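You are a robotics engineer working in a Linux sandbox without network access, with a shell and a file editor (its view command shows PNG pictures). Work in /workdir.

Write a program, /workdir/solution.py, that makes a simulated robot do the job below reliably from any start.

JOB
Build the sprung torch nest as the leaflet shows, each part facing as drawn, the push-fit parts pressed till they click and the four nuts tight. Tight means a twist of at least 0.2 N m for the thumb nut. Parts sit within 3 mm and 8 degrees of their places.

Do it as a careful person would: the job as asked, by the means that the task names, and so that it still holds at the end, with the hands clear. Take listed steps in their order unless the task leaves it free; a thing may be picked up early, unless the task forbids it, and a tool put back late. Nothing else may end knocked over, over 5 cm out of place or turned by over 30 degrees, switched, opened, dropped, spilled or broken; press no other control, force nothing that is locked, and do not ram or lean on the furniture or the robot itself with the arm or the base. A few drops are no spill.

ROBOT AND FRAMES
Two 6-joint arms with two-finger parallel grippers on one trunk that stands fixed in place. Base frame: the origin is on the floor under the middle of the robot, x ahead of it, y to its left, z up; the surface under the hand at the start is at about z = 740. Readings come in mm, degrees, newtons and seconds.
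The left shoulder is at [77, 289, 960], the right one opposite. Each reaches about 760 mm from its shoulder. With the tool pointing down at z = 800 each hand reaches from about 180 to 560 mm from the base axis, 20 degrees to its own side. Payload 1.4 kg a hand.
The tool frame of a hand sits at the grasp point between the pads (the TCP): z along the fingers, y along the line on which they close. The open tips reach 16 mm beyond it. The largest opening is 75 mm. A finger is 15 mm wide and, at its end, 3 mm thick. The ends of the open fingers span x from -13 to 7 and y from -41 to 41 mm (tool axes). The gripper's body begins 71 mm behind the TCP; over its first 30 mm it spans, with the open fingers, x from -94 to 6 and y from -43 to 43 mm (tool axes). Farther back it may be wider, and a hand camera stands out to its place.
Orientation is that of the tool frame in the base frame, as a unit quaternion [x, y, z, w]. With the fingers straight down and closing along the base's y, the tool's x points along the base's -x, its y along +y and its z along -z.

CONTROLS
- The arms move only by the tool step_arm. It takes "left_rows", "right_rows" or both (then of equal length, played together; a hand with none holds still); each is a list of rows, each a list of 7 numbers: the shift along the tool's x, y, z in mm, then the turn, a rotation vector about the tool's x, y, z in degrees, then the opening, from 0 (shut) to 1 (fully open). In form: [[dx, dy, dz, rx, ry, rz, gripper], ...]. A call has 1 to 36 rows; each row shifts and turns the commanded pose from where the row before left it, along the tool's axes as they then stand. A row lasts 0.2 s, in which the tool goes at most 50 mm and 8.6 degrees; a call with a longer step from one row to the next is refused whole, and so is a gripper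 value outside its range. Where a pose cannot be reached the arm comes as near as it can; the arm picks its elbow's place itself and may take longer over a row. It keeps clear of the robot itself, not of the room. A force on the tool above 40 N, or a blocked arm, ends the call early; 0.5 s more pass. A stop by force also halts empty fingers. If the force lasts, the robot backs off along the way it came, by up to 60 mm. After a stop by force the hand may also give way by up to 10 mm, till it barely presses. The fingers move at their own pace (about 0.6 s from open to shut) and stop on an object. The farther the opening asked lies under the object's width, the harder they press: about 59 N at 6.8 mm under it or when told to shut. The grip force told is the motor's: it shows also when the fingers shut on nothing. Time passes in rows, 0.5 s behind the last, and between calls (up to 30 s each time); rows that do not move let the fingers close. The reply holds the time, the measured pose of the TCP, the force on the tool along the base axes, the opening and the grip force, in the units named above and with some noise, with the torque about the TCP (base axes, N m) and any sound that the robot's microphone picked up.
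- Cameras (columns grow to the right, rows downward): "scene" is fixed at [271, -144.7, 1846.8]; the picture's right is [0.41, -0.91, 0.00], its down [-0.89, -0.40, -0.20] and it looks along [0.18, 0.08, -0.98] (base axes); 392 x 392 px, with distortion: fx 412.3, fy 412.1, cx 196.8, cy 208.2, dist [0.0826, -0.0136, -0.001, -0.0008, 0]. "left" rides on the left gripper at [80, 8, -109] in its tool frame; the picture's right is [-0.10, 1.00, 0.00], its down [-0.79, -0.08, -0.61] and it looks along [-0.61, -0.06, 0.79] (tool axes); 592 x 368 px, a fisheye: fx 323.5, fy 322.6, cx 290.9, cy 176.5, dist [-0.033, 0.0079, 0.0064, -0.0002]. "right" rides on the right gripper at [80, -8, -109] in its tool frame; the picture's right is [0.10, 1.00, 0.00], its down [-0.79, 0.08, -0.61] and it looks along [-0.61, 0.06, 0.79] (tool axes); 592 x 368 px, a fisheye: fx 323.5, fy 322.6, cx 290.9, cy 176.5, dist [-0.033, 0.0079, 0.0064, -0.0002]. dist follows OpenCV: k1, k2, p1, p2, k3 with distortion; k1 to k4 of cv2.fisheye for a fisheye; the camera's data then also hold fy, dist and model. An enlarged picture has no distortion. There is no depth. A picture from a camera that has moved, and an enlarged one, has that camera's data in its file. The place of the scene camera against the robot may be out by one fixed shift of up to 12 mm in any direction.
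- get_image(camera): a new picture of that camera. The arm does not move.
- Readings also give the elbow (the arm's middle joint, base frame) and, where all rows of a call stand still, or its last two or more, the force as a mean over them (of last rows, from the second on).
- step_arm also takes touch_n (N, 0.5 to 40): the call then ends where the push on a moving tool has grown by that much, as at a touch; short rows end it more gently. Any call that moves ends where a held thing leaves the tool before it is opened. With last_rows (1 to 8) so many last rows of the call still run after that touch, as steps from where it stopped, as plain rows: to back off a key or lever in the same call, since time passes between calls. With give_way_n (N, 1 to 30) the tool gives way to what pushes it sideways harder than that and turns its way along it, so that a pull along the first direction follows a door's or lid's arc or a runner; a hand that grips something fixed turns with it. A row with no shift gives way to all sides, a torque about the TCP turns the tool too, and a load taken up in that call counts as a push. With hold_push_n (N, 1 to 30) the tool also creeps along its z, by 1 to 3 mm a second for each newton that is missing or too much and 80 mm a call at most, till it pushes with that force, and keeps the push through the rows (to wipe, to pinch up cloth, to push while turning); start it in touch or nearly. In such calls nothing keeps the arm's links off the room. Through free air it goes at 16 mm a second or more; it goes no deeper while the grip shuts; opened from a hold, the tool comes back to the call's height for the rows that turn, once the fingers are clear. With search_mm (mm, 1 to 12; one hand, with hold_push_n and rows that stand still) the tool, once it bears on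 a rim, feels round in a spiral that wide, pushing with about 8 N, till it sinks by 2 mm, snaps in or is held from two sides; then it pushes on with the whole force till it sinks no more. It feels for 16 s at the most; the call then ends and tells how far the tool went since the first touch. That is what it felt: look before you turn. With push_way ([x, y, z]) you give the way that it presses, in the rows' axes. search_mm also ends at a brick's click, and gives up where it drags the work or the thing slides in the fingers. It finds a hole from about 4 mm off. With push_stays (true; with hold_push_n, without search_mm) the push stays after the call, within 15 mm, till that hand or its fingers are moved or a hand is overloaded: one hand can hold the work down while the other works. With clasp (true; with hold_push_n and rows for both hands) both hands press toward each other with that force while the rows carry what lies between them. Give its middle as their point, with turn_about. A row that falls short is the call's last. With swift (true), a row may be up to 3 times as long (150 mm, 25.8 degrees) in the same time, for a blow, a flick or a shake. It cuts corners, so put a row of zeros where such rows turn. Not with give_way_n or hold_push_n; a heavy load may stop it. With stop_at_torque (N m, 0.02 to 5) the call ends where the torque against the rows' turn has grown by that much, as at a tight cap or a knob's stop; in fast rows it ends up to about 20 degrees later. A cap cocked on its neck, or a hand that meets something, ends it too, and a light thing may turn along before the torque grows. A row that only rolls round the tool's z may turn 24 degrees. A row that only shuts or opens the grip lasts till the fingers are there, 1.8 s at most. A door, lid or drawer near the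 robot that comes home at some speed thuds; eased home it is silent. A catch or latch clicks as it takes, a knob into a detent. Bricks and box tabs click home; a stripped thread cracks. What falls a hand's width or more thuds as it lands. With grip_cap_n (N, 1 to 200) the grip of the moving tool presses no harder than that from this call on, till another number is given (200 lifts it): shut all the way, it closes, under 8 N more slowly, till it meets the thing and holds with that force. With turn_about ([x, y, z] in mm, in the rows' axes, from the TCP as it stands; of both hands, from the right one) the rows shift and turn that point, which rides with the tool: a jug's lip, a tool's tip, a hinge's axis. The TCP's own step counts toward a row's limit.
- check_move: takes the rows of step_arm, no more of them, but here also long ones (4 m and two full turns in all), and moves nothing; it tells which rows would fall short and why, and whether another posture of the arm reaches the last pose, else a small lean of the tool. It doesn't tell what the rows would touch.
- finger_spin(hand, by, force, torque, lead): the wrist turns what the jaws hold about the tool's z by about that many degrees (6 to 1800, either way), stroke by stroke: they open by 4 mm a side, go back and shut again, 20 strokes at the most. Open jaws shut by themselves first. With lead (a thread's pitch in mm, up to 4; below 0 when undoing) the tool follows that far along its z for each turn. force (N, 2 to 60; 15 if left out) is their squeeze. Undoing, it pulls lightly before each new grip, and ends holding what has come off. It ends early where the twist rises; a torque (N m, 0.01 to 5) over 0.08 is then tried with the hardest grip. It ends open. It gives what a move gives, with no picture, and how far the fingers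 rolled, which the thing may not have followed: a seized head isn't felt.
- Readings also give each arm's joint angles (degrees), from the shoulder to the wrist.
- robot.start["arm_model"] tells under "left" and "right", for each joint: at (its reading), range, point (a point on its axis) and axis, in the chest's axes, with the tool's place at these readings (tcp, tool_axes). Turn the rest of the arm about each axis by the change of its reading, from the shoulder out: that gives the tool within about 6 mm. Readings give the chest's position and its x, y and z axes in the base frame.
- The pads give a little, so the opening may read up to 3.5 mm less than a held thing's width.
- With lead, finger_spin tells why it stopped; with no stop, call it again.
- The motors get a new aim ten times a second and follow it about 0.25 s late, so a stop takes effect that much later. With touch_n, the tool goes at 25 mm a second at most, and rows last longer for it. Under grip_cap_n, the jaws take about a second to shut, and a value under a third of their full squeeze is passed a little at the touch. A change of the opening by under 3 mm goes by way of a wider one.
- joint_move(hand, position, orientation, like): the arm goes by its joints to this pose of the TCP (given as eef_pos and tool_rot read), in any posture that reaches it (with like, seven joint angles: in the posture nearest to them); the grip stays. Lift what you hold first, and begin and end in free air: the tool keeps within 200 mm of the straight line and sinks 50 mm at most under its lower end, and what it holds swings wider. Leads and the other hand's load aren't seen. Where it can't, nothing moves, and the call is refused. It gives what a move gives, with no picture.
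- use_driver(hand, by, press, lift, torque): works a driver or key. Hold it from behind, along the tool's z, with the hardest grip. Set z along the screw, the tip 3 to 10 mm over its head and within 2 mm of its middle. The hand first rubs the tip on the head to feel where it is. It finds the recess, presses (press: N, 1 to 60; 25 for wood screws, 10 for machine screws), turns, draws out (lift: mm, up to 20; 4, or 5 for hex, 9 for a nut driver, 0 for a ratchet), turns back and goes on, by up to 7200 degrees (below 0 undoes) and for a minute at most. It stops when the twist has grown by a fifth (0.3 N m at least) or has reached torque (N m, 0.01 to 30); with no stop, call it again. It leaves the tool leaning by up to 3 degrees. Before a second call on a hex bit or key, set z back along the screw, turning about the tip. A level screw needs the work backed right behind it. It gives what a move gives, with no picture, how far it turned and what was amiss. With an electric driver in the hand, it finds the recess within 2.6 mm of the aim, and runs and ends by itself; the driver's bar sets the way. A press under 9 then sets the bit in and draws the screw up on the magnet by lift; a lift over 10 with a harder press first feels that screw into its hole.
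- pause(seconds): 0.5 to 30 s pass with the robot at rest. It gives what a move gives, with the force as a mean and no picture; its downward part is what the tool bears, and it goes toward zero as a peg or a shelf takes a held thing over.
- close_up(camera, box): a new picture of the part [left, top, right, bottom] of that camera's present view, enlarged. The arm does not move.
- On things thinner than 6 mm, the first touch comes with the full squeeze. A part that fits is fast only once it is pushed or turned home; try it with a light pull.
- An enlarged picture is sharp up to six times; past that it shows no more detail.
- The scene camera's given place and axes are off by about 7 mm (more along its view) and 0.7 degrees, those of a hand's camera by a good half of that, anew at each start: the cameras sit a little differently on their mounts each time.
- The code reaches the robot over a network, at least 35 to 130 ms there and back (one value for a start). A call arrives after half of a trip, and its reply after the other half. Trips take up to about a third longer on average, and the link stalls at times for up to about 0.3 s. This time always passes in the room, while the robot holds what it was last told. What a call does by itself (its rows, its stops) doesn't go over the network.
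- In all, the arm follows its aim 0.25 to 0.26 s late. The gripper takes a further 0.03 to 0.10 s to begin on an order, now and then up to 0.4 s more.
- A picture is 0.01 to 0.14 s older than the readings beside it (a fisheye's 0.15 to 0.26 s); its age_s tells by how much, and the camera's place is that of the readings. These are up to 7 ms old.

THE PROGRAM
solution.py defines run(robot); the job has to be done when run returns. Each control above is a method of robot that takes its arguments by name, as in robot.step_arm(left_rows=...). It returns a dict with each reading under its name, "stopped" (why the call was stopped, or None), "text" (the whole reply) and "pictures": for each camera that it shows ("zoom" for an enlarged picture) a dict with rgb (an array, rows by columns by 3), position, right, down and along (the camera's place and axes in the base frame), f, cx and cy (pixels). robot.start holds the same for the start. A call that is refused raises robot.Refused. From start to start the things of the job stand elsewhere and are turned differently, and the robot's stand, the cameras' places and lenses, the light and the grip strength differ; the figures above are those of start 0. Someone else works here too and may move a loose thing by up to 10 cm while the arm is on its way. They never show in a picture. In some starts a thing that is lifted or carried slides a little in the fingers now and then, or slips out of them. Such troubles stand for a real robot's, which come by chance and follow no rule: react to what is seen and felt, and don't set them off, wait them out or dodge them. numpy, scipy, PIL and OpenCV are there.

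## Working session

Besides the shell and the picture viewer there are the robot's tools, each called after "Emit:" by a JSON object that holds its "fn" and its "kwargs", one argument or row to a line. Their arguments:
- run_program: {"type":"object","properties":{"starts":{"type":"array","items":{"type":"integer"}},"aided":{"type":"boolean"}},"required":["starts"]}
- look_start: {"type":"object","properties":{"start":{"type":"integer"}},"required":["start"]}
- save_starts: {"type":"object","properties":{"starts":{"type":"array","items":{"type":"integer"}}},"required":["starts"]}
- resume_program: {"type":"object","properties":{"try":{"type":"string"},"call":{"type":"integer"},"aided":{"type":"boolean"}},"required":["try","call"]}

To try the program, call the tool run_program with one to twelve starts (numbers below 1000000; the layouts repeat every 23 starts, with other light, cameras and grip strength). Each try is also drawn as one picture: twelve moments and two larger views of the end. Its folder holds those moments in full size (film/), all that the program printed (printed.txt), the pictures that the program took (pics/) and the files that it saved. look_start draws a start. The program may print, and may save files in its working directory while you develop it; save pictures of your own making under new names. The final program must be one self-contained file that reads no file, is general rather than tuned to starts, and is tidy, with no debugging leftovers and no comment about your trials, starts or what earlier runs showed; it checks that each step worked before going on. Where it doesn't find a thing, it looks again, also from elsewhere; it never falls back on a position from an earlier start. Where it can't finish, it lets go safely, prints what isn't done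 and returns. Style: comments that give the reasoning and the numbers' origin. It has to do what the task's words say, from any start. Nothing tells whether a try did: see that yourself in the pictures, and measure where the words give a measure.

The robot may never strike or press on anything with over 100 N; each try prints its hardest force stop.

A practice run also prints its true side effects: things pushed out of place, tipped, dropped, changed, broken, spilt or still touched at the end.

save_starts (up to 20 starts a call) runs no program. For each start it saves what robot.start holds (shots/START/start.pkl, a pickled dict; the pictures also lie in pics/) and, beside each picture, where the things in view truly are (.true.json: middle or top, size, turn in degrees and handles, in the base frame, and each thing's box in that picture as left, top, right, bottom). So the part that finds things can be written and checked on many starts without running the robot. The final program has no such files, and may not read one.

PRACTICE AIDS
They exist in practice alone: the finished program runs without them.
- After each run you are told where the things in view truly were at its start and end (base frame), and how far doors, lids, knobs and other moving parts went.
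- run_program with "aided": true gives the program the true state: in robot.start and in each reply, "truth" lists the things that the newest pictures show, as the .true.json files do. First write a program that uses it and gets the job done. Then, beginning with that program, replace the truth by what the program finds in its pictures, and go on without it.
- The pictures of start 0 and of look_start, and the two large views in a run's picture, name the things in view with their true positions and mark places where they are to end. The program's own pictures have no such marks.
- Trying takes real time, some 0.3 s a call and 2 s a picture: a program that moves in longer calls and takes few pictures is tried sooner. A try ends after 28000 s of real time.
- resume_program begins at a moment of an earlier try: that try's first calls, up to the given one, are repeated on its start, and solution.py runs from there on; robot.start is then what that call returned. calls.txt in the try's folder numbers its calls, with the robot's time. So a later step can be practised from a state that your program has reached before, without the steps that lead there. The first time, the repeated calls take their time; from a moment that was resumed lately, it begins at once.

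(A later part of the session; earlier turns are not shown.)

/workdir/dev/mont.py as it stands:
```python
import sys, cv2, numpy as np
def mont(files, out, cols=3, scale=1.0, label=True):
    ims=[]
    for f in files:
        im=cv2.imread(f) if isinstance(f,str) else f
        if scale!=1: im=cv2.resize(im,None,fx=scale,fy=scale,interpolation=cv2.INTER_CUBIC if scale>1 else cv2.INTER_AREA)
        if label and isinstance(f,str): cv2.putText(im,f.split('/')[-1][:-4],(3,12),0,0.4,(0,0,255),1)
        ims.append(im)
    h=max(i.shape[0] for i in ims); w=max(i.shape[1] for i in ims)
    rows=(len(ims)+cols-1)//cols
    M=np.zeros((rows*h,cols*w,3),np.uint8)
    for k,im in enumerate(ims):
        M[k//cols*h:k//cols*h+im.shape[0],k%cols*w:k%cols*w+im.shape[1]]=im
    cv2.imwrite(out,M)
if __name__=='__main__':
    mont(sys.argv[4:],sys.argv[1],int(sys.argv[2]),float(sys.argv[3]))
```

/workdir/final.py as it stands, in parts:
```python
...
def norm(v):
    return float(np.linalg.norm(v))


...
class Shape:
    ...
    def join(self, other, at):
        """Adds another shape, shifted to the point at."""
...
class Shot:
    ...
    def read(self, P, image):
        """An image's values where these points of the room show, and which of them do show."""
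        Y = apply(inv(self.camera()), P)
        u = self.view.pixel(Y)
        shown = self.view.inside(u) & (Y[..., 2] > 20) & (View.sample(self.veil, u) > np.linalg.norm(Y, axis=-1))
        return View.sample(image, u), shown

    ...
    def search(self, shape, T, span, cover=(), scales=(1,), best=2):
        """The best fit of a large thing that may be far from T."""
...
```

```bash
cd /workdir; ls runs/056_start107/dbg | head -30; ls runs/056_start107/pics | head -40; grep -n "put down\|Trouble" runs/056_start63/out.txt | head
```

```text
0024_locate.jpg
0024_locate.pkl
0028_hand.jpg
0028_hand.pkl
0031_hand.jpg
0031_hand.pkl
0036_locate.jpg
0036_locate.pkl
0038_locate.jpg
0038_locate.pkl
0042_hand.jpg
0042_hand.pkl
0047_hand.jpg
0047_hand.pkl
0047_sight.jpg
0047_sight.pkl
0047_sightz.jpg
0051_hand.jpg
0051_hand.pkl
0051_sight.jpg
0051_sight.pkl
0051_sightz.jpg
0054_hand.jpg
0054_hand.pkl
0081_locate.jpg
0081_locate.pkl
0083_locate.jpg
0083_locate.pkl
0087_hand.jpg
0087_hand.pkl
000_left.json
000_left.png
000_right.json
000_right.png
000_scene.json
000_scene.png
004_left.json
004_left.png
006_left.json
006_left.png
009_left.json
009_left.png
011_left.json
011_left.png
014_left.json
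014_left.png
018_right.json
018_right.png
020_right.json
020_right.png
023_right.json
023_right.png
025_right.json
025_right.png
028_right.json
028_right.png
031_zoom.json
031_zoom.png
036_zoom.json
036_zoom.png
040_zoom.json
040_zoom.png
046_zoom.json
046_zoom.png
048_zoom.json
048_zoom.png
053_zoom.json
053_zoom.png
058_right.json
058_right.png
27:[35 78s r102 c19]   put down [ 5.2  1.7 -2.   0.1 -0.9 -0.2]
68:[96 198s r216 c29]   put down [-0.7 -2.4  0.9 -0.3  0.3  0.2]
77:[112 239s r248 c33]   put down [-2.8  0.6  0.8  0.3  0.8  0.4]
90:Trouble with the limit switch: the nest is not where it was
91:Trouble while clearing up: stopped in row 25 (right hand): the force on the tool passed its limit at 40 N (the readings are from after the stop); the commanded pose is now the measured one
93:[136 288s r300 c38]   put down [-1.2 -2.6 -7.2 -1.3  0.3  0.2]
108:Trouble with the limit switch: the limit switch is not where it should be
123:Trouble with the limit switch: the limit switch is not where it should be
138:Trouble with the limit switch: the limit switch is not where it should be
153:Trouble with the limit switch: the limit switch is not where it should be
```

```bash
cd /workdir; python3 dev/mont.py v/a.png 3 1 runs/056_start107/dbg/0047_sight.jpg runs/056_start107/dbg/0051_sight.jpg runs/056_start107/dbg/0054_hand.jpg runs/056_start107/pics/000_scene.png runs/056_start107/pics/025_right.png runs/056_start107/pics/028_right.png; python3 - <<'E'
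import re
t=open('/workdir/runs/056_start63/texts.txt').read()
for blk in t.split('\n#'):
    n=int(blk.lstrip('#').split()[0])
    if 121<=n<=138 and ('step_arm' in blk.split('\n')[0] or 'pause' in blk.split('\n')[0]):
        print('#',blk.split('\n')[0]); print('\n'.join(l for l in blk.split('\n')[1:] if not l.startswith(('chest',)) and not re.match(r'\w+_(elbow|finger|gripper|tool_rot|mean)',l)))
E
sed -n 78,95p runs/056_start63/out.txt | cut -c1-220
```

```text
# 122 step_arm {'right_rows': 1}
time: 258.4
left_eef_pos: [296.7, 268.1, 988.4]
left_wrist_force: [-0.9, 0.4, -1.0]
left_moment: [0.0, -0.05, 0.01]
left_joint angles: [8.9, -7.5, 0.0, 108.8, 68.1, 93.1, 5.1]
right_eef_pos: [303.3, 44.1, 760.1]
right_wrist_force: [-0.8, -1.1, 0.4]
right_moment: [0.0, 0.04, 0.06]
right_joint angles: [50.6, 34.0, 0.0, 120.9, -7.2, 72.7, -26.2]
right joints allow a turn about the tool's z of: [150.0, -90.0]
# 123 step_arm {'right_rows': 32}
time: 265.5
left_eef_pos: [296.8, 268.2, 988.5]
left_wrist_force: [-1.3, -0.7, -0.1]
left_moment: [-0.04, -0.02, -0.03]
left_joint angles: [8.9, -7.5, 0.0, 108.7, 68.1, 93.1, 5.1]
right_eef_pos: [634.5, -52.9, 813.3]
right_wrist_force: [2.5, 0.8, 2.4]
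right_moment: [-0.02, -0.07, 0.01]
right_joint angles: [27.3, 74.7, 0.0, 28.6, 42.9, 111.0, 22.8]
right joints allow a turn about the tool's z of: [90.0, -20.0]
# 124 pause {'seconds': 0.5}
time: 266.6
left_eef_pos: [296.8, 268.1, 988.6]
left_wrist_force: [-0.6, 0.2, -0.5]
left_moment: [-0.01, -0.05, 0.04]
left_joint angles: [8.9, -7.5, 0.0, 108.7, 68.1, 93.1, 5.1]
right_eef_pos: [633.8, -54.6, 810.9]
right_wrist_force: [1.2, 1.9, 0.9]
right_moment: [-0.03, 0.01, -0.03]
right_joint angles: [27.2, 74.7, 0.0, 29.0, 42.9, 111.0, 22.8]
# 127 step_arm {'right_rows': 12}
time: 272.1
left_eef_pos: [296.9, 268.1, 988.7]
left_wrist_force: [0.2, 0.0, -0.4]
left_moment: [0.03, -0.01, 0.01]
left_joint angles: [8.9, -7.5, 0.0, 108.7, 68.1, 93.1, 5.1]
right_eef_pos: [632.7, -59.3, 794.9]
right_wrist_force: [0.6, -1.0, 0.9]
right_moment: [0.01, -0.03, -0.06]
right_joint angles: [26.8, 80.4, 0.0, 20.3, 48.1, 110.7, 22.6]
right joints allow a turn about the tool's z of: [90.0, 0.0]
# 128 pause {'seconds': 0.5}
time: 273.2
left_eef_pos: [296.9, 268.1, 988.7]
left_wrist_force: [-1.3, 0.2, -1.0]
left_moment: [-0.03, -0.05, 0.0]
left_joint angles: [8.9, -7.5, 0.0, 108.7, 68.1, 93.1, 5.1]
right_eef_pos: [632.0, -58.3, 794.9]
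right_wrist_force: [4.2, 1.6, -0.3]
right_moment: [-0.01, 0.03, -0.01]
right_joint angles: [26.9, 80.4, 0.0, 20.3, 48.1, 110.7, 22.6]
# 131 step_arm {'right_rows': 1}
time: 276.0
left_eef_pos: [297.0, 268.1, 988.8]
left_wrist_force: [-0.6, 1.2, -1.3]
left_moment: [0.01, -0.04, -0.03]
left_joint angles: [8.9, -7.5, 0.0, 108.7, 68.1, 93.1, 5.1]
right_eef_pos: [629.2, -59.1, 790.9]
right_wrist_force: [-1.3, -0.9, -0.2]
right_moment: [-0.02, 0.02, 0.0]
right_joint angles: [26.9, 79.6, 0.0, 22.7, 47.2, 110.7, 22.6]
right joints allow a turn about the tool's z of: [90.0, 0.0]
# 132 step_arm {'right_rows': 25}
time: 282.1
left_eef_pos: [297.1, 268.0, 988.8]
left_wrist_force: [-0.4, 1.2, 0.5]
left_moment: [0.01, 0.02, 0.0]
left_joint angles: [8.9, -7.5, 0.0, 108.7, 68.1, 93.1, 5.1]
right_eef_pos: [538.4, -228.0, 770.6]
right_wrist_force: [-4.9, -1.3, -0.7]
right_moment: [0.01, 0.01, 0.05]
right_joint angles: [9.0, 43.5, 0.0, 96.6, 10.7, 90.0, -4.5]
right joints allow a turn about the tool's z of: [120.0, -110.0]
stops so far: 1, the hardest at 40 N
stopped in row 25 (right hand): the force on the tool passed its limit at 40 N (the readings are from after the stop); the commanded pose is now the measured one
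# 133 step_arm {'right_rows': 1}
time: 282.9
left_eef_pos: [297.1, 268.0, 988.8]
left_wrist_force: [-0.6, 0.3, 0.1]
left_moment: [-0.02, -0.02, 0.01]
left_joint angles: [8.9, -7.5, 0.0, 108.7, 68.1, 93.1, 5.1]
right_eef_pos: [542.5, -226.9, 772.5]
right_wrist_force: [-5.7, -1.3, -0.4]
right_moment: [0.04, 0.0, 0.01]
right_joint angles: [9.0, 43.6, 0.0, 96.4, 10.0, 90.0, -4.5]
right joints allow a turn about the tool's z of: [120.0, -110.0]
stops so far: 1, the hardest at 40 N
# 134 step_arm {'right_rows': 7}
time: 285.0
left_eef_pos: [297.1, 268.0, 988.8]
left_wrist_force: [-0.7, 0.1, 0.5]
left_moment: [-0.02, 0.0, 0.02]
left_joint angles: [8.9, -7.5, 0.0, 108.7, 68.1, 93.1, 5.1]
right_eef_pos: [582.3, -222.5, 777.4]
right_wrist_force: [4.5, 1.4, -1.0]
right_moment: [-0.01, 0.09, 0.01]
right_joint angles: [8.8, 46.5, 0.0, 92.7, 3.4, 90.0, -4.6]
right joints allow a turn about the tool's z of: [120.0, -110.0]
stops so far: 1, the hardest at 40 N
# 136 step_arm {'right_rows': 10}
time: 288.1
left_eef_pos: [297.1, 268.0, 988.9]
left_wrist_force: [-0.2, 0.5, -1.5]
left_moment: [0.0, -0.04, -0.01]
left_joint angles: [8.9, -7.5, 0.0, 108.6, 68.1, 93.1, 5.1]
right_eef_pos: [570.9, -223.9, 748.5]
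right_wrist_force: [-2.5, 0.1, 5.7]
right_moment: [-0.12, 0.13, 0.01]
right_joint angles: [8.5, 49.6, 0.0, 93.6, 2.2, 89.2, -4.1]
right joints allow a turn about the tool's z of: [120.0, -110.0]
stops so far: 1, the hardest at 40 N
# 137 step_arm {'right_rows': 1}
time: 289.0
left_eef_pos: [297.1, 268.0, 988.9]
left_wrist_force: [0.1, 0.0, -1.3]
left_moment: [-0.01, -0.01, 0.02]
left_joint angles: [8.9, -7.5, 0.0, 108.6, 68.1, 93.1, 5.1]
right_eef_pos: [574.0, -223.0, 750.7]
right_wrist_force: [-4.7, 0.1, 0.5]
right_moment: [-0.03, 0.04, -0.04]
right_joint angles: [8.6, 49.6, 0.0, 93.1, 2.1, 89.2, -4.2]
right joints allow a turn about the tool's z of: [120.0, -110.0]
stops so far: 1, the hardest at 40 N
# 138 step_arm {'right_rows': 1}
time: 290.0
left_eef_pos: [297.1, 268.0, 988.9]
left_wrist_force: [-1.1, -0.3, -0.3]
left_moment: [-0.01, 0.0, 0.01]
left_joint angles: [8.9, -7.5, 0.0, 108.6, 68.1, 93.1, 5.1]
right_eef_pos: [577.1, -222.6, 753.0]
right_wrist_force: [-3.6, -0.4, -0.3]
right_moment: [0.04, -0.02, 0.0]
right_joint angles: [8.6, 49.6, 0.0, 92.6, 2.1, 89.3, -4.2]
right joints allow a turn about the tool's z of: [120.0, -110.0]
stops so far: 1, the hardest at 40 N
[114 241s r250 c33] leg limit switch right last (296,44) h80 t40 q[ 49  34 108   6 -19 -28] (625,-56) h-6 t40 q[27 76 20 53 21 23]
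[117 251s r257 c33]   facing 0.78 0.55 0.99
[117 251s r257 c33] locate limit switch [0.49 0.47 0.77 0.78 0.76] [-1.79  5.7   4.25] z 4.2 yaw -11 lean 1.2
[121 257s r261 c34] in hand limit switch 0.75 [ 0.4 -0.7 -0.2  0.1  0.2  0.4]
[121 257s r261 c34]   at grasp [-0.8  2.  -0.  -0.2 -0.1 -0.3] [2.   0.62 0.55]
[122 258s r262 c34]   width 27.3 (np.float64(28.0), np.float64(28.0))
[126 267s r272 c34] in hand limit switch 0.78 [-0.3  0.   0.1  0.3  0.1 -0.1]
[126 267s r277 c36] sight 0.79 [-2.   7.1  0.8 -0.2 -0.1 -0.1]
[126 267s r278 c36]   surprise 26 [-0.  0.  0. -0. -0. -0.]
[126 267s r278 c36]   seen [-4.1 -1.7 31.9  1.9  1.3 -0. ] clear 25.0 []
[130 273s r285 c36] in hand limit switch 0.74 [-0.   0.  -0.  -0.   0.1 -0. ]
[130 273s r287 c37] sight 0.38 [-0.8  5.6  6.3  1.2 -0.6 -0.7]
Trouble with the limit switch: the nest is not where it was
Trouble while clearing up: stopped in row 25 (right hand): the force on the tool passed its limit at 40 N (the readings are from after the stop); the commanded pose is now the measured one
[135 285s r298 c38] in hand limit switch 0.36 [ 0.9  0.2  3.5  0.  -0.6  0.4]
[136 288s r300 c38]   put down [-1.2 -2.6 -7.2 -1.3  0.3  0.2]
[160 331s r333 c39] nest 0.8 [ 0.6 -3.4 -2.1 -0.1  0.1  0.3]
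[160 331s r340 c42] tube [(0.9, 0.73, array([500.,   4.])), (0.26, 0.63, array([ 816., -428.])), (0.41, 0.54, array([736., -40.])), (0.22, 0.47, array([ 728., -432.])), (0.25, 0.47, array([ 532., -436.])), (0.22, 0.46, a
```

View /workdir/v/a.png

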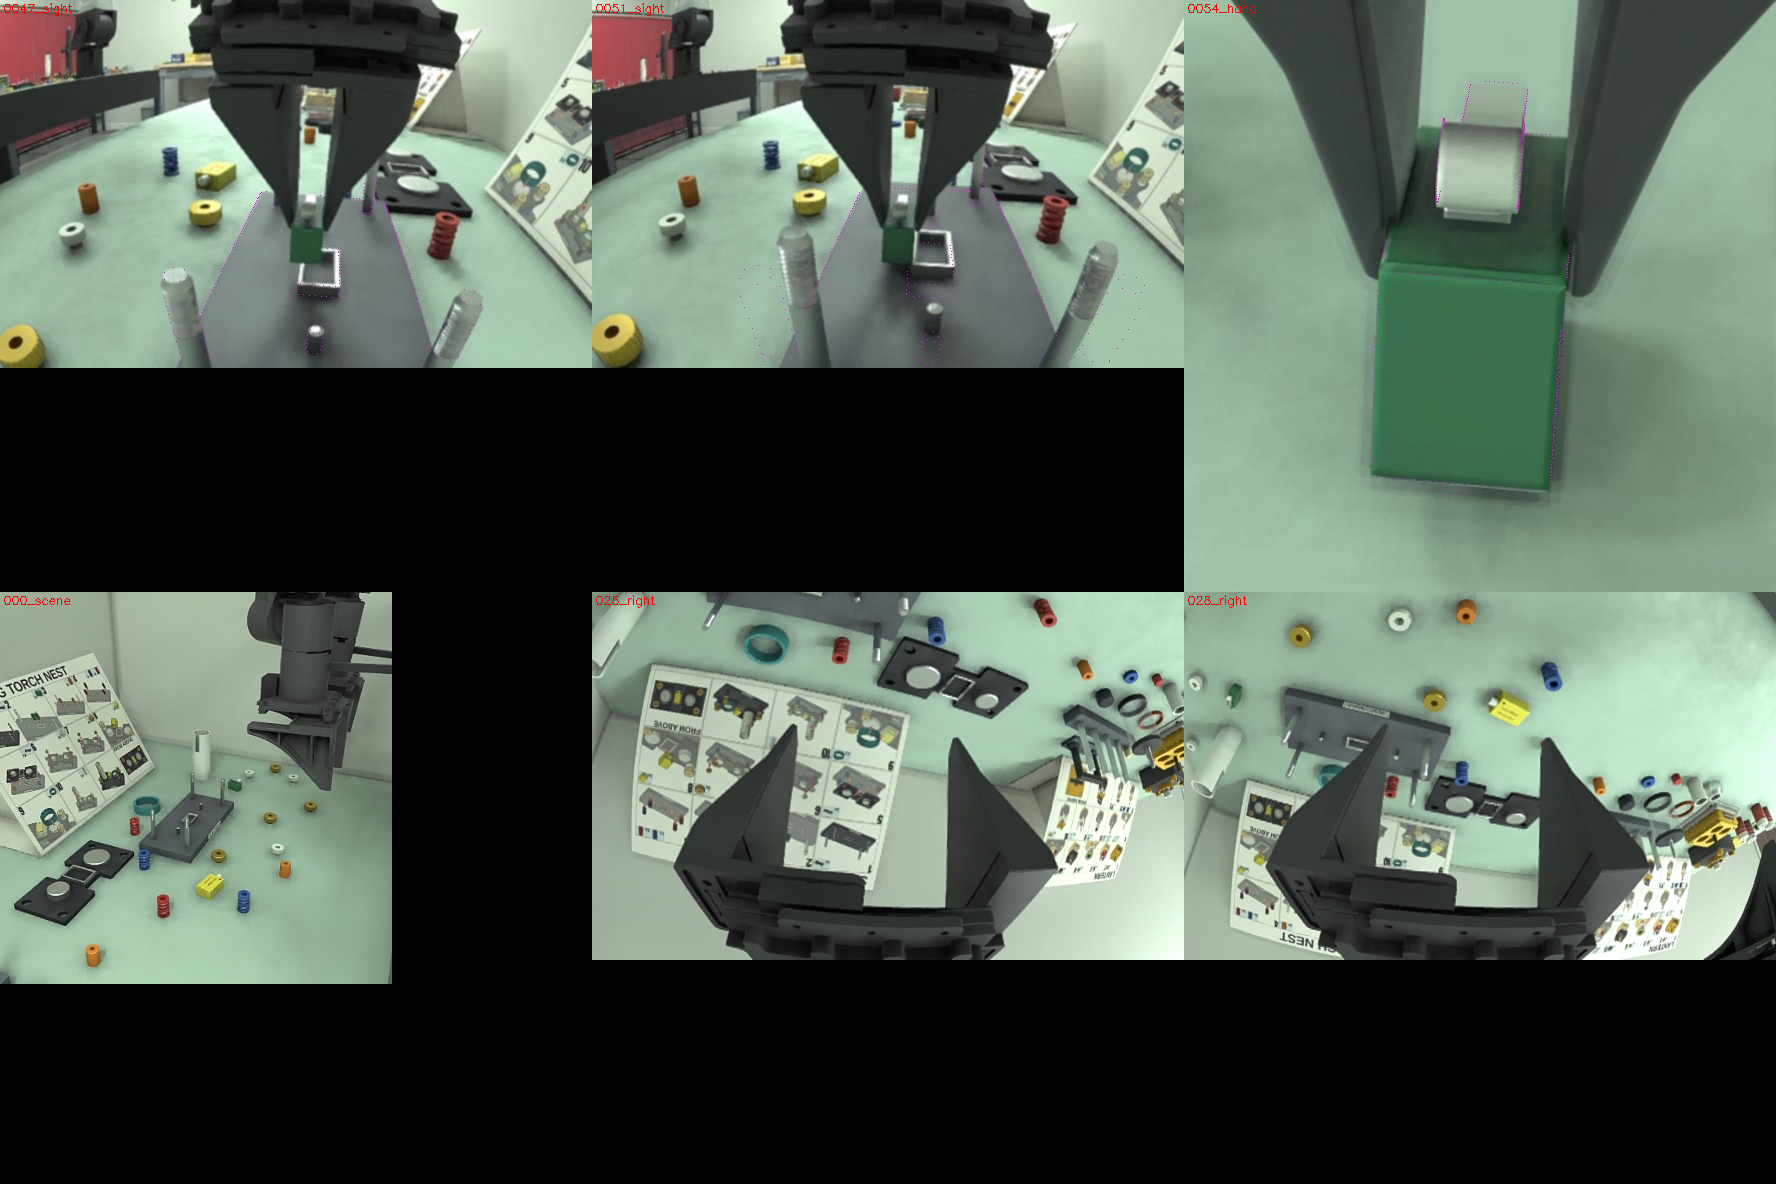

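```bash
cd /workdir/dev; cat > t45.py <<'E'
import re,glob,sys,numpy as np,ast
np.set_printoptions(precision=1,suppress=True,linewidth=170)
rows=[]
for d in sorted(glob.glob('/workdir/runs/05[2-6]_start*')+glob.glob('/workdir/runs/04[24]_start*')):
    try: t=open(d+'/texts.txt').read()
    except: continue
    st={}
    seq=[]
    for blk in t.split('\n#'):
        head=blk.lstrip('#').split('\n')[0]; n=int(head.split()[0]); kind=head.split()[1]
        for side in('left','right'):
            for k in('eef_pos','joint angles','wrist_force'):
                m=re.search(side+'_'+k+r': (\[.*\])',blk)
                if m: st[side,k]=np.array(ast.literal_eval(m[1]))
        if kind in('step_arm','pause'):
            side='left' if 'left' in head else 'right' if 'right' in head else seq[-1][2]
            seq.append((n,kind,side,dict(st),head))
    for a,b,c in zip(seq,seq[1:],seq[2:]):
        s=b[2]
        if b[1]=='step_arm' and (s,'joint angles') in a[3]:
            q0=a[3][s,'joint angles'][3]-13; q1=b[3][s,'joint angles'][3]-13
            rows.append((d[-12:],b[0],s[0],q0,q1,np.linalg.norm(c[3][s,'eef_pos']-b[3][s,'eef_pos']) if c[1]=='pause' else -1,np.linalg.norm(b[3][s,'wrist_force']),b[3][s,'eef_pos']))
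print('pause drift by end elbow')
for lo,hi in((0,12),(12,18),(18,25),(25,35),(35,50),(50,140)):
    v=[r[5] for r in rows if lo<=r[4]<hi and r[5]>=0]
    print(lo,hi,len(v),np.percentile(v,[50,90,99]) if v else '')
print('long moves from a stretched arm')
for r in rows:
    if r[3]<24 and r[4]>55: print(r[0],r[1],r[2],round(r[3]),round(r[4]),round(r[5],1),round(r[6],1),r[7])
E
python3 t45.py | head -120
```

```text
pause drift by end elbow
0 12 11 [ 3.1 10.9 16. ]
12 18 20 [ 0.7  6.6 19.4]
18 25 103 [0.4 1.5 5.5]
25 35 509 [0.3 1.1 4.5]
35 50 1264 [0.2 0.8 2.1]
50 140 2276 [0.2 0.6 1.3]
long moves from a stretched arm
/042_start46 403 r 17 97 -1 0.9 [491.1  27.8 788.3]
/042_start47 1173 r 23 88 -1 2.4 [ 306.3 -266.   994.3]
/042_start47 1249 r 3 92 -1 0.9 [ 295.4 -266.3  994.3]
/042_start48 142 r 20 125 -1 2.0 [ 307.4 -127.6  780.5]
/042_start48 174 l 11 93 -1 2.7 [312.6 271.8 989.9]
/042_start48 201 r 23 92 -1 2.8 [ 314.4 -262.4  990.8]
/042_start48 209 r 17 122 -1 1.0 [ 472.4 -141.1  785. ]
/042_start50 31 l 19 123 -1 1.0 [485.8 273.6 773.1]
/042_start52 46 r 21 71 -1 1.5 [443.7 155.4 793.3]
/042_start52 161 l 21 112 -1 2.1 [522.1 225.4 775.2]
/042_start53 183 r 21 82 0.1 0.7 [ 551.5 -246.6  857.9]
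/042_start54 932 r 20 98 -1 1.4 [ 299.6 -260.4  982.9]
/042_start55 445 r 21 121 -1 2.4 [ 469.1 -101.2  790.8]
/044_start13 113 l 16 101 -1 1.2 [404.9  49.6 807.6]
/044_start15 53 r 8 87 -1 26.3 [ 464.4 -113.6  815.3]
/044_start16 82 r 22 103 -1 2.4 [ 406.9 -123.6  793.7]
/044_start17 147 r 7 92 -1 4.3 [ 295.2 -271.8  974.4]
/044_start17 178 r 3 74 -1 6.8 [ 547.3 -133.7  758.7]
/044_start17 479 r 15 66 -1 1.9 [333.7 -65.7 939.5]
/044_start17 512 r 15 65 -1 8.7 [333.2 -64.7 942.1]
/044_start17 545 r 12 66 -1 7.2 [333.7 -66.  941. ]
/044_start17 578 r 14 66 -1 4.0 [333.  -65.2 943.2]
/044_start17 612 r 12 66 -1 7.8 [331.9 -68.  940.2]
/044_start17 645 r 12 65 -1 5.1 [336.5 -64.5 942. ]
/044_start19 89 l 24 110 -1 2.3 [347.9 206.1 792.4]
/044_start19 154 l 19 93 -1 3.3 [298.3 268.5 985.9]
/052_start59 895 r 4 92 -1 1.4 [ 306.9 -268.7  986.1]
/052_start60 31 l 20 93 -1 1.8 [283.8 271.8 983.8]
/052_start61 56 r 8 88 -1 21.3 [ 477.3 -109.1  812.6]
/052_start61 1047 r 14 92 -1 4.0 [ 288.4 -260.5  984. ]
/052_start63 75 r 21 92 -1 2.2 [ 296.6 -270.5  982.8]
/052_start63 112 r 18 91 -1 4.0 [ 297.5 -267.9  984.3]
056_start107 53 r 12 97 -1 24.2 [ 399.  -133.2  781.3]
/056_start60 69 r 23 62 0.1 0.9 [545.3 -59.6 798.3]
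/056_start63 132 r 10 84 -1 5.1 [ 538.4 -228.   770.6]
/056_start63 223 r 24 65 -1 3.2 [339.4 -61.8 943.7]
/056_start63 287 r 24 65 -1 1.3 [337.5 -62.8 943.4]
/056_start63 356 r 13 93 -1 5.2 [ 294.7 -269.4  977.3]
/056_start70 646 r 18 58 -1 5.5 [ 468.7 -113.3  917.2]
```

```bash
cd /workdir/dev; cat > t46.py <<'E'
import re,sys
run,side,a,b=sys.argv[1],sys.argv[2],int(sys.argv[3]),int(sys.argv[4])
t=open('/workdir/runs/%s/texts.txt'%run).read()
print('==',run)
for blk in t.split('\n#'):
    blk=blk.lstrip('#'); n=int(blk.split()[0]); head=blk.split('\n')[0]
    if a<=n<=b:
        g=lambda k:(re.search(side+'_'+k+r': (.*)',blk) or [0,''])[1]
        print(head[:40].ljust(40),re.search(r'time: (\S+)',blk)[1] if 'time:' in blk else '',g('eef_pos'),g('joint angles'),'F',g('wrist_force'),g('moment'),g('elbow'))
E
python3 t46.py 056_start63 right 352 362; python3 t46.py 044_start17 right 143 152;python3 t46.py 044_start17 right 174 184; python3 t46.py 044_start17 right 509 516; python3 t46.py 052_start61 right 46 62;  python3 t46.py 044_start15 right 43 60
```

```text
== 056_start63
352 get_image {'camera': 'right'}           F   
353 step_arm {'right_rows': 22}          765.1 [564.1, -204.1, 800.3] [19.2, 73.5, 0.0, 31.9, 78.2, 130.6, 85.2] F [9.0, 4.3, -0.7] [0.05, 0.06, -0.02] [318.7, -210.7, 1034.4]
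354 close_up {'camera': 'right', 'box':     F   
355 step_arm {'right_rows': 1}           770.8 [564.5, -204.4, 803.0] [19.1, 76.1, 0.0, 25.9, 82.2, 130.6, 85.2] F [-0.5, -0.3, -0.7] [0.05, 0.04, 0.02] [322.8, -211.2, 1025.0]
356 step_arm {'right_rows': 20}          775.5 [294.7, -269.4, 977.3] [7.8, -1.4, 0.0, 106.1, 71.8, 91.7, 4.6] F [-3.4, -0.1, -3.9] [-0.01, -0.03, -0.01] [74.1, -300.7, 1224.1]
357 step_arm {'right_rows': 14}          778.9 [499.9, -237.9, 813.9] [8.7, 49.2, 0.0, 71.9, 52.5, 90.6, -4.6] F [-5.4, -0.5, 0.1] [0.02, -0.06, 0.04] [276.1, -264.7, 1132.2]
358 get_image {'camera': 'right'}           F   
359 step_arm {'right_rows': 12}          782.1 [455.7, -191.4, 839.3] [14.9, 40.5, 0.0, 81.2, 54.4, 96.8, 30.9] F [-4.4, -0.7, -0.2] [-0.03, -0.05, -0.03] [244.7, -252.2, 1160.7]
360 get_image {'camera': 'right'}           F   
361 step_arm {'right_rows': 12}          785.5 [409.7, -258.5, 879.7] [7.7, 24.8, 0.0, 96.6, 52.7, 90.4, -5.9] F [-0.6, 0.3, -0.1] [0.0, 0.04, 0.01] [189.0, -281.8, 1202.7]
362 get_image {'camera': 'right'}           F   
== 044_start17
143 close_up {'camera': 'right', 'box':     F   
144 step_arm {'right_rows': 1}           297.3 [659.5, -28.9, 757.8] [24.6, 86.8, 0.0, 18.3, 34.6, 89.6, -4.8] F [-1.1, -0.8, -1.3] [0.08, -0.13, 0.1] [319.8, -182.0, 973.8]
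145 step_arm {'right_rows': 1}           298.4 [667.0, -24.1, 770.8] [24.7, 82.9, 0.0, 24.6, 29.1, 89.7, -4.7] F [-9.3, -4.3, 0.6] [0.04, -0.06, 0.02] [318.0, -184.2, 992.8]
146 step_arm {'right_rows': 5}           300.1 [663.1, -26.5, 773.4] [24.6, 84.3, 0.0, 20.4, 33.6, 89.6, -4.6] F [-5.5, -2.9, -0.1] [0.01, -0.05, 0.02] [315.3, -181.8, 985.2]
147 step_arm {'right_rows': 21}          308.0 [295.2, -271.8, 974.4] [7.7, 0.9, 0.0, 104.9, 73.2, 92.2, 4.0] F [-3.2, -0.3, -2.9] [0.0, 0.01, 0.02] [84.7, -297.6, 1225.0]
148 step_arm {'right_rows': 1}           308.9 [297.6, -271.1, 975.4] [7.7, 0.9, 0.0, 104.5, 72.9, 92.2, 4.0] F [-3.9, -0.9, -3.7] [0.01, -0.02, 0.02] [84.7, -297.6, 1225.0]
149 step_arm {'right_rows': 7}           310.9 [312.2, -269.2, 993.0] [7.7, 0.9, 0.0, 100.1, 73.8, 92.2, 3.9] F [0.4, 0.3, 1.0] [0.01, 0.02, -0.07] [84.7, -297.6, 1225.0]
150 step_arm {'left_rows': 14}           318.0 [312.1, -268.9, 992.9] [7.8, 0.9, 0.0, 100.1, 73.8, 92.2, 4.0] F [0.3, -0.1, 0.6] [0.02, -0.01, -0.01] [84.7, -297.6, 1225.0]
151 close_up {'camera': 'left', 'box': [    F   
152 step_arm {'left_rows': 5}            320.1 [312.1, -268.9, 992.8] [7.8, 0.9, 0.0, 100.1, 73.8, 92.2, 4.0] F [-0.4, 0.1, 0.1] [-0.01, 0.02, -0.03] [84.7, -297.6, 1225.0]
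== 044_start17
174 close_up {'camera': 'right', 'box':     F   
175 step_arm {'right_rows': 1}           354.9 [386.2, 88.1, 755.7] [49.1, 46.7, 0.0, 97.5, 0.7, 84.3, -12.2] F [0.8, 1.1, 1.3] [0.04, 0.02, -0.01] [199.0, -140.5, 1139.4]
176 step_arm {'right_rows': 25}          359.5 [663.8, -100.3, 875.8] [16.7, 75.4, 0.0, 13.8, 52.5, 78.5, -19.9] F [-0.9, 0.7, 1.7] [0.02, -0.09, -0.01] [324.2, -221.0, 1026.9]
177 step_arm {'right_rows': 1}           360.3 [657.5, -99.4, 875.7] [16.9, 74.0, 0.0, 16.0, 53.0, 78.6, -19.8] F [-3.1, -1.5, 1.5] [0.02, -0.1, 0.03] [324.5, -221.2, 1034.7]
178 step_arm {'right_rows': 16}          364.5 [547.3, -133.7, 758.7] [19.3, 50.3, 0.0, 87.2, 12.6, 90.2, -4.2] F [-6.4, -1.6, 1.5] [-0.03, 0.06, -0.02] [271.2, -225.5, 1127.6]
179 close_up {'camera': 'right', 'box':     F   
180 step_arm {'right_rows': 10}          367.5 [560.2, -132.1, 754.7] [19.1, 52.0, 0.0, 85.7, 10.2, 90.5, -4.4] F [-9.1, -3.5, 9.6] [0.04, -0.01, 0.04] [275.0, -226.0, 1123.5]
181 step_arm {'right_rows': 1}           368.3 [559.7, -130.1, 755.0] [19.2, 51.9, 0.0, 85.8, 10.1, 90.3, -4.3] F [-1.6, 0.3, 0.9] [0.1, -0.09, 0.01] [275.7, -227.0, 1124.7]
182 step_arm {'right_rows': 1}           369.4 [559.0, -131.1, 754.8] [19.2, 51.9, 0.0, 85.9, 10.3, 90.4, -4.2] F [0.4, 1.2, -0.7] [0.03, -0.09, 0.02] [275.7, -227.0, 1124.7]
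183 step_arm {'right_rows': 18}          373.7 [315.7, -270.4, 996.4] [7.7, 3.5, 0.0, 96.8, 76.5, 92.7, 3.8] F [2.0, 0.3, 0.7] [0.03, -0.05, 0.03] [95.0, -293.5, 1223.7]
184 step_arm {'right_rows': 18}          378.7 [554.9, -134.3, 787.7] [17.1, 44.5, 0.0, 93.5, 5.7, 82.2, -13.2] F [-1.6, -0.3, -1.2] [0.03, -0.06, -0.03] [254.8, -241.1, 1151.7]
== 044_start17
509 get_image {'camera': 'right'}           F   
510 step_arm {'right_rows': 17}          967.0 [503.8, -61.0, 964.4] [29.4, 54.3, 0.0, 28.1, 79.2, 95.9, 9.7] F [4.8, 3.2, 0.9] [0.0, 0.02, 0.02] [263.4, -182.8, 1111.4]
511 get_image {'camera': 'right'}           F   
512 step_arm {'right_rows': 14}          970.6 [333.2, -64.7, 942.1] [40.3, 27.6, 0.0, 78.4, 72.2, 94.4, 21.2] F [-5.4, -5.9, -3.4] [0.02, -0.03, 0.02] [171.5, -206.2, 1193.9]
513 get_image {'camera': 'right'}           F   
514 step_arm {'right_rows': 19}          991.2 [536.3, 23.1, 775.6] [37.6, 53.1, 0.0, 85.5, -3.6, 104.0, 8.4] F [-2.9, -2.1, -0.6] [0.0, -0.04, 0.05] [246.0, -158.7, 1119.3]
515 get_image {'camera': 'right'}           F   
516 step_arm {'right_rows': 1}           992.4 [536.0, 23.6, 775.8] [37.6, 53.1, 0.0, 85.6, -3.6, 104.1, 8.4] F [0.2, 0.2, -0.2] [-0.01, 0.03, 0.01] [244.4, -157.4, 1119.3]
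== 052_start61
46 step_arm {'right_rows': 1}            86.7 [524.7, -302.0, 758.3] [1.2, 44.6, 0.0, 96.4, 15.1, 98.1, 15.2] F [0.3, -0.4, 0.5] [-0.01, 0.04, -0.05] [266.5, -295.1, 1149.2]
47 step_arm {'right_rows': 30}           93.3 [557.5, -114.1, 818.7] [15.7, 66.9, 0.0, 38.1, 68.3, 61.0, -71.8] F [-10.7, -2.3, 0.1] [0.05, -0.05, 0.04] [311.3, -228.1, 1063.0]
48 pause {'seconds': 0.5}                94.4 [555.6, -115.1, 814.0] [15.7, 67.4, 0.0, 38.1, 68.5, 60.9, -71.8] F [-8.3, -1.5, 0.6] [0.04, -0.06, -0.04] [312.8, -230.0, 1059.8]
49 get_image {'camera': 'right'}            F   
50 close_up {'camera': 'right', 'box': [    F   
51 step_arm {'right_rows': 11}           98.0 [546.8, -117.4, 782.0] [15.7, 80.5, 0.0, 19.2, 80.3, 60.8, -71.7] F [5.8, 2.0, -1.8] [-0.11, 0.06, -0.04] [327.7, -224.6, 1005.1]
52 pause {'seconds': 0.5}                99.0 [549.2, -116.1, 780.5] [15.7, 80.8, 0.0, 18.8, 79.8, 60.8, -71.7] F [5.5, 1.2, -2.6] [-0.08, 0.05, 0.02] [330.0, -222.9, 1003.0]
53 get_image {'camera': 'right'}            F   
54 close_up {'camera': 'right', 'box': [    F   
55 step_arm {'right_rows': 1}            101.5 [550.8, -115.3, 785.5] [15.7, 79.3, 0.0, 20.8, 78.7, 60.6, -71.7] F [2.8, 1.2, 1.4] [-0.02, 0.1, -0.01] [325.8, -225.0, 1010.5]
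56 step_arm {'right_rows': 24}           107.0 [477.3, -109.1, 812.6] [24.9, 34.5, 0.0, 101.0, 16.3, 92.3, 4.8] F [-11.3, -4.6, 17.5] [-0.06, 0.11, -0.04] [213.2, -229.5, 1176.9]
57 close_up {'camera': 'right', 'box': [    F   
58 step_arm {'right_rows': 20}           111.8 [466.9, -106.9, 759.9] [25.5, 41.4, 0.0, 102.1, 11.4, 91.5, 4.8] F [-4.4, -3.8, 6.5] [0.03, 0.04, -0.03] [234.3, -218.8, 1156.0]
59 step_arm {'right_rows': 1}            112.6 [469.0, -105.8, 761.0] [25.5, 41.4, 0.0, 102.1, 10.8, 91.5, 5.0] F [-1.8, -0.9, 0.6] [-0.07, 0.04, 0.02] [234.3, -218.8, 1156.0]
60 step_arm {'right_rows': 1}            113.8 [470.9, -104.1, 762.4] [25.5, 41.4, 0.0, 101.8, 10.8, 91.3, 5.0] F [-1.7, -1.5, 1.0] [-0.05, 0.03, -0.06] [234.3, -218.8, 1156.0]
61 step_arm {'right_rows': 18}           118.0 [297.8, -266.1, 987.8] [7.0, -0.7, 0.0, 103.1, 74.1, 90.1, 6.9] F [-1.3, 0.5, -1.6] [-0.02, 0.0, -0.02] [78.6, -299.6, 1225.3]
62 step_arm {'left_rows': 7}             120.2 [298.0, -266.1, 987.9] [6.9, -0.7, 0.0, 103.1, 74.1, 90.1, 6.9] F [-0.6, 0.6, -1.7] [-0.01, 0.01, -0.01] [78.6, -299.6, 1225.3]
== 044_start15
43 step_arm {'right_rows': 1}            97.3 [526.4, -300.2, 758.3] [1.4, 45.1, 0.0, 95.5, 15.8, 98.0, 15.4] F [-1.2, 0.0, 0.2] [0.0, 0.0, 0.02] [267.9, -294.0, 1145.9]
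44 step_arm {'right_rows': 30}           104.0 [557.5, -114.3, 813.6] [15.7, 69.1, 0.0, 34.8, 70.2, 60.9, -71.4] F [-6.8, -1.1, 1.1] [0.02, -0.06, 0.01] [317.8, -228.3, 1054.4]
45 pause {'seconds': 0.5}                105.1 [556.0, -114.7, 810.9] [15.7, 69.4, 0.0, 34.8, 70.4, 60.9, -71.4] F [-6.2, -0.5, 0.6] [0.02, -0.09, -0.01] [317.9, -227.8, 1052.2]
46 get_image {'camera': 'right'}            F   
47 close_up {'camera': 'right', 'box': [    F   
48 step_arm {'right_rows': 10}           109.8 [548.3, -115.3, 784.4] [15.7, 78.6, 0.0, 22.4, 78.1, 60.6, -71.5] F [8.3, 2.2, -2.3] [-0.04, 0.08, 0.02] [329.9, -226.0, 1010.7]
49 pause {'seconds': 0.5}                110.8 [561.1, -111.7, 794.3] [15.7, 77.6, 0.0, 22.3, 75.9, 60.6, -71.6] F [8.1, 2.8, 0.3] [-0.08, -0.01, -0.03] [328.2, -223.3, 1014.9]
50 get_image {'camera': 'right'}            F   
51 close_up {'camera': 'right', 'box': [    F   
52 step_arm {'right_rows': 1}            114.3 [563.0, -110.2, 799.8] [15.9, 77.7, 0.0, 20.8, 76.5, 60.6, -71.5] F [5.1, 1.1, -1.3] [0.04, 0.07, 0.1] [328.2, -227.6, 1016.0]
53 step_arm {'right_rows': 23}           119.9 [464.4, -113.6, 815.3] [25.2, 34.0, 0.0, 99.9, 21.7, 92.4, 4.5] F [-12.8, -6.0, 22.2] [-0.21, 0.46, -0.08] [212.3, -225.7, 1180.7]
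54 close_up {'camera': 'right', 'box': [    F   
55 step_arm {'right_rows': 21}           124.9 [475.7, -102.7, 759.8] [25.7, 42.6, 0.0, 100.3, 11.2, 92.1, 4.9] F [-0.7, -0.4, 3.3] [-0.1, 0.11, 0.0] [239.4, -214.6, 1154.4]
56 step_arm {'right_rows': 1}            125.6 [480.7, -98.5, 763.2] [25.8, 42.6, 0.0, 99.7, 10.5, 91.9, 5.0] F [1.0, 0.5, -1.5] [-0.06, 0.06, 0.05] [238.2, -213.0, 1156.7]
57 step_arm {'right_rows': 1}            126.9 [484.5, -97.6, 764.9] [25.7, 42.6, 0.0, 99.5, 10.0, 91.9, 5.0] F [-0.3, -0.6, -0.6] [-0.08, 0.12, 0.03] [239.9, -213.7, 1155.0]
58 step_arm {'right_rows': 18}           131.1 [306.0, -267.3, 995.9] [6.5, -1.6, 0.0, 101.8, 73.3, 90.2, 6.7] F [1.7, 0.1, -0.1] [-0.02, 0.07, -0.04] [74.5, -299.2, 1225.1]
59 step_arm {'left_rows': 7}             133.0 [306.1, -267.4, 996.0] [6.5, -1.6, 0.0, 101.7, 73.3, 90.2, 6.7] F [0.1, -0.1, -0.5] [-0.02, 0.05, 0.04] [74.5, -299.2, 1225.1]
60 get_image {'camera': 'left'}             F   
```

```bash
cd /workdir/dev; cat > t47.py <<'E'
import re,glob,collections
out=collections.defaultdict(list)
for d in sorted(glob.glob('/workdir/runs/05[26]_start*')+glob.glob('/workdir/runs/04[24]_start*')):
    s=int(d.split('start')[1]); last=None
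    for l in open(d+'/out.txt'):
        m=re.search(r'leg (.*) (left|right) last .* (\(\S+\) h\S+ t\S+) q\[(.*)\]',l)
        if m: last=m
        if 'haul' in l and 'hauled' not in l: out[s%23].append(d[14:17]+' HAUL')
        if 'width' in l and last:
            q=[int(x) for x in last[4].split()]
            if q[2]<36: out[s%23].append('%s %s %s q2=%d'%(d[14:17],last[1][-6:],last[3].split()[-1],q[2]))
            last=None
        if re.search(r'leg .* \[',l) and 'last' not in l: last=None
for k in sorted(out): print(k,'; '.join(out[k]))
E
python3 t47.py; for s in 15 61 107 17 63; do for d in ../runs/0{42,44,52,56}_start$s; do [ -d $d ] && echo $d $(grep -c Trouble $d/out.txt) $(grep END $d/out.txt | cut -c1-100); done; done
```

```text
0 042 spring t35 q2=31; 042 mb nut t30 q2=34
2 042 mb nut t30 q2=35
3 042 switch t-0 q2=29
4 042 spring t35 q2=33; 042 mb nut t40 q2=32
10 042 plate t35 q2=32
13 044 buffer t35 q2=27; 052 buffer t35 q2=26; 052 e bush t35 q2=34; 052 mb nut t35 q2=31; 056 buffer t35 q2=27; 056 e bush t35 q2=33; 056 mb nut t35 q2=29
15 044 switch t30 q2=26; 044 mb nut t35 q2=31; 052 switch t30 q2=25; 052 mb nut t35 q2=31; 056 switch t30 q2=25
16 044 buffer t35 q2=29; 044 spring t45 q2=31; 052 HAUL; 052 mb nut t40 q2=34; 056 HAUL; 056 spring t35 q2=34; 056 e bush t35 q2=30; 056 mb nut t35 q2=24
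17 044 switch t45 q2=32; 044 buffer t45 q2=23; 044 buffer t45 q2=20; 044 buffer t40 q2=26; 044 buffer t40 q2=26; 044 spring t50 q2=29; 052 HAUL; 052 switch t40 q2=20; 052 buffer t40 q2=29; 052 buffer t35 q2=32; 052 spring t45 q2=34; 052 plate t50 q2=31; 052 e bush t45 q2=33; 052 mb nut t40 q2=34; 056 HAUL; 056 switch t40 q2=20
19 044 switch t40 q2=31; 044 buffer t45 q2=35; 052 HAUL; 052 buffer t40 q2=21; 052 spring t50 q2=27; 056 HAUL; 056 tube t70 q2=29; 056 buffer t40 q2=22; 056 spring t50 q2=28; 056 mb nut t50 q2=33; 056 sensor t35 q2=35
20 044 buffer t35 q2=31; 044 plate t35 q2=34; 052 buffer t35 q2=30; 052 plate t35 q2=33; 056 buffer t35 q2=30; 056 plate t35 q2=34
21 052 switch t30 q2=35; 052 mb nut t30 q2=34; 052 mb nut t45 q2=35; 052 mb nut t35 q2=33; 052 ring t35 q2=35; 056 mb nut t30 q2=35; 056 mb nut t35 q2=33; 056 ring t35 q2=35
22 044 plate t40 q2=34; 044 mb nut t35 q2=29; 052 plate t40 q2=34; 052 mb nut t35 q2=28; 056 plate t40 q2=34; 056 plate t40 q2=34; 056 plate t40 q2=33; 056 mb nut t35 q2=28; 056 ring t25 q2=35
../runs/044_start15 2 [1279 2342s r4413 c275] END []
../runs/052_start61 3 [1339 2308s r3518 c125] END []
../runs/056_start107 14 [947 1880s r1888 c169] END ['plate', 'guide bush', 'guide bush', 'guide bush', 'guide bush', 'thumb
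../runs/044_start17 14 [648 1319s r1715 c219] END ['plate', 'guide bush', 'guide bush', 'guide bush', 'guide bush', 'thumb
../runs/052_start63 13 [1134 1928s r2804 c95] END ['thumb nut', 'sensor', 'ring', 'tube']
../runs/056_start63 13 [450 974s r946 c173] END ['limit switch', 'stop buffer', 'stop buffer', 'red spring', 'red spring',
```

```bash
cd /workdir/runs; for d in 03[5-9]_start* 04[0-9]_start* 05[0-6]_start*; do f=$d/out.txt; [ -f $f ] || f=$d/printed.txt; if grep -q "left the tool\|left the\b" $f 2>/dev/null; then echo "== $d $(grep END $f | cut -c1-90)"; grep -n "Trouble" $f | sed 's/stopped in row/row/; s/(the readings.*//' | cut -c1-150 | awk '/left the/{c=3} c&&c--' ; fi; done
```

```text
== 035_start1 
== 041_start27 [1098 2069s r4411 c197] END []
178:Trouble with the plate: row 36 (left hand): the held thing left the tool; the commanded pose is now the measured one
== 042_start50 [1382 2557s r4076 c270] END []
36:Trouble with the limit switch: row 15 (right hand): the held thing left the tool; the commanded pose is now the measured one
207:Trouble with the plate: row 22 (left hand): the held thing left the tool; the commanded pose is now the measured one
220:Trouble with the plate: row 9 (left hand): the held thing left the tool; the commanded pose is now the measured one
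240:Trouble with the plate: row 11 (right hand): the held thing left the tool; the commanded pose is now the measured one
== 044_start17 [648 1319s r1715 c219] END ['plate', 'guide bush', 'guide bush', 'guide bush', 'guide bush
325:Trouble with the plate: row 24 (right hand): the held thing left the tool; the commanded pose is now the measured one
336:Trouble with the plate: the plate is not where it should be
347:Trouble with the plate: the plate is not where it should be
== 052_start65 [410 762s r873 c83] END ['plate', 'guide bush', 'guide bush', 'guide bush', 'guide bush', 
227:Trouble with the plate: row 10 (left hand): the held thing left the tool; the commanded pose is now the measured one
237:Trouble with the plate: the thumb nut lies out of reach
239:Trouble with the plate: the thumb nut lies out of reach
== 056_start107 [947 1880s r1888 c169] END ['plate', 'guide bush', 'guide bush', 'guide bush', 'guide bush
244:Trouble with the plate: row 19 (right hand): the held thing left the tool; the commanded pose is now the measured one
256:Trouble with the plate: the plate is not where it should be
268:Trouble with the plate: the plate is not where it should be
== 056_start112 [1331 2747s r6323 c311] END ['thumb nut', 'thumb nut', 'thumb nut', 'thumb nut', 'sensor',
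284:Trouble with the thumb nut: row 12 (left hand): the held thing left the tool; the commanded pose is now the measured one
326:Trouble with the thumb nut: the thumb nut is not where it should be
444:Trouble with the thumb nut: the thumb nut does not go on
== 056_start114 [736 1351s r1777 c141] END []
171:Trouble with the plate: row 10 (left hand): the held thing left the tool; the commanded pose is now the measured one
184:Trouble with the plate: row 9 (left hand): the held thing left the tool; the commanded pose is now the measured one
```

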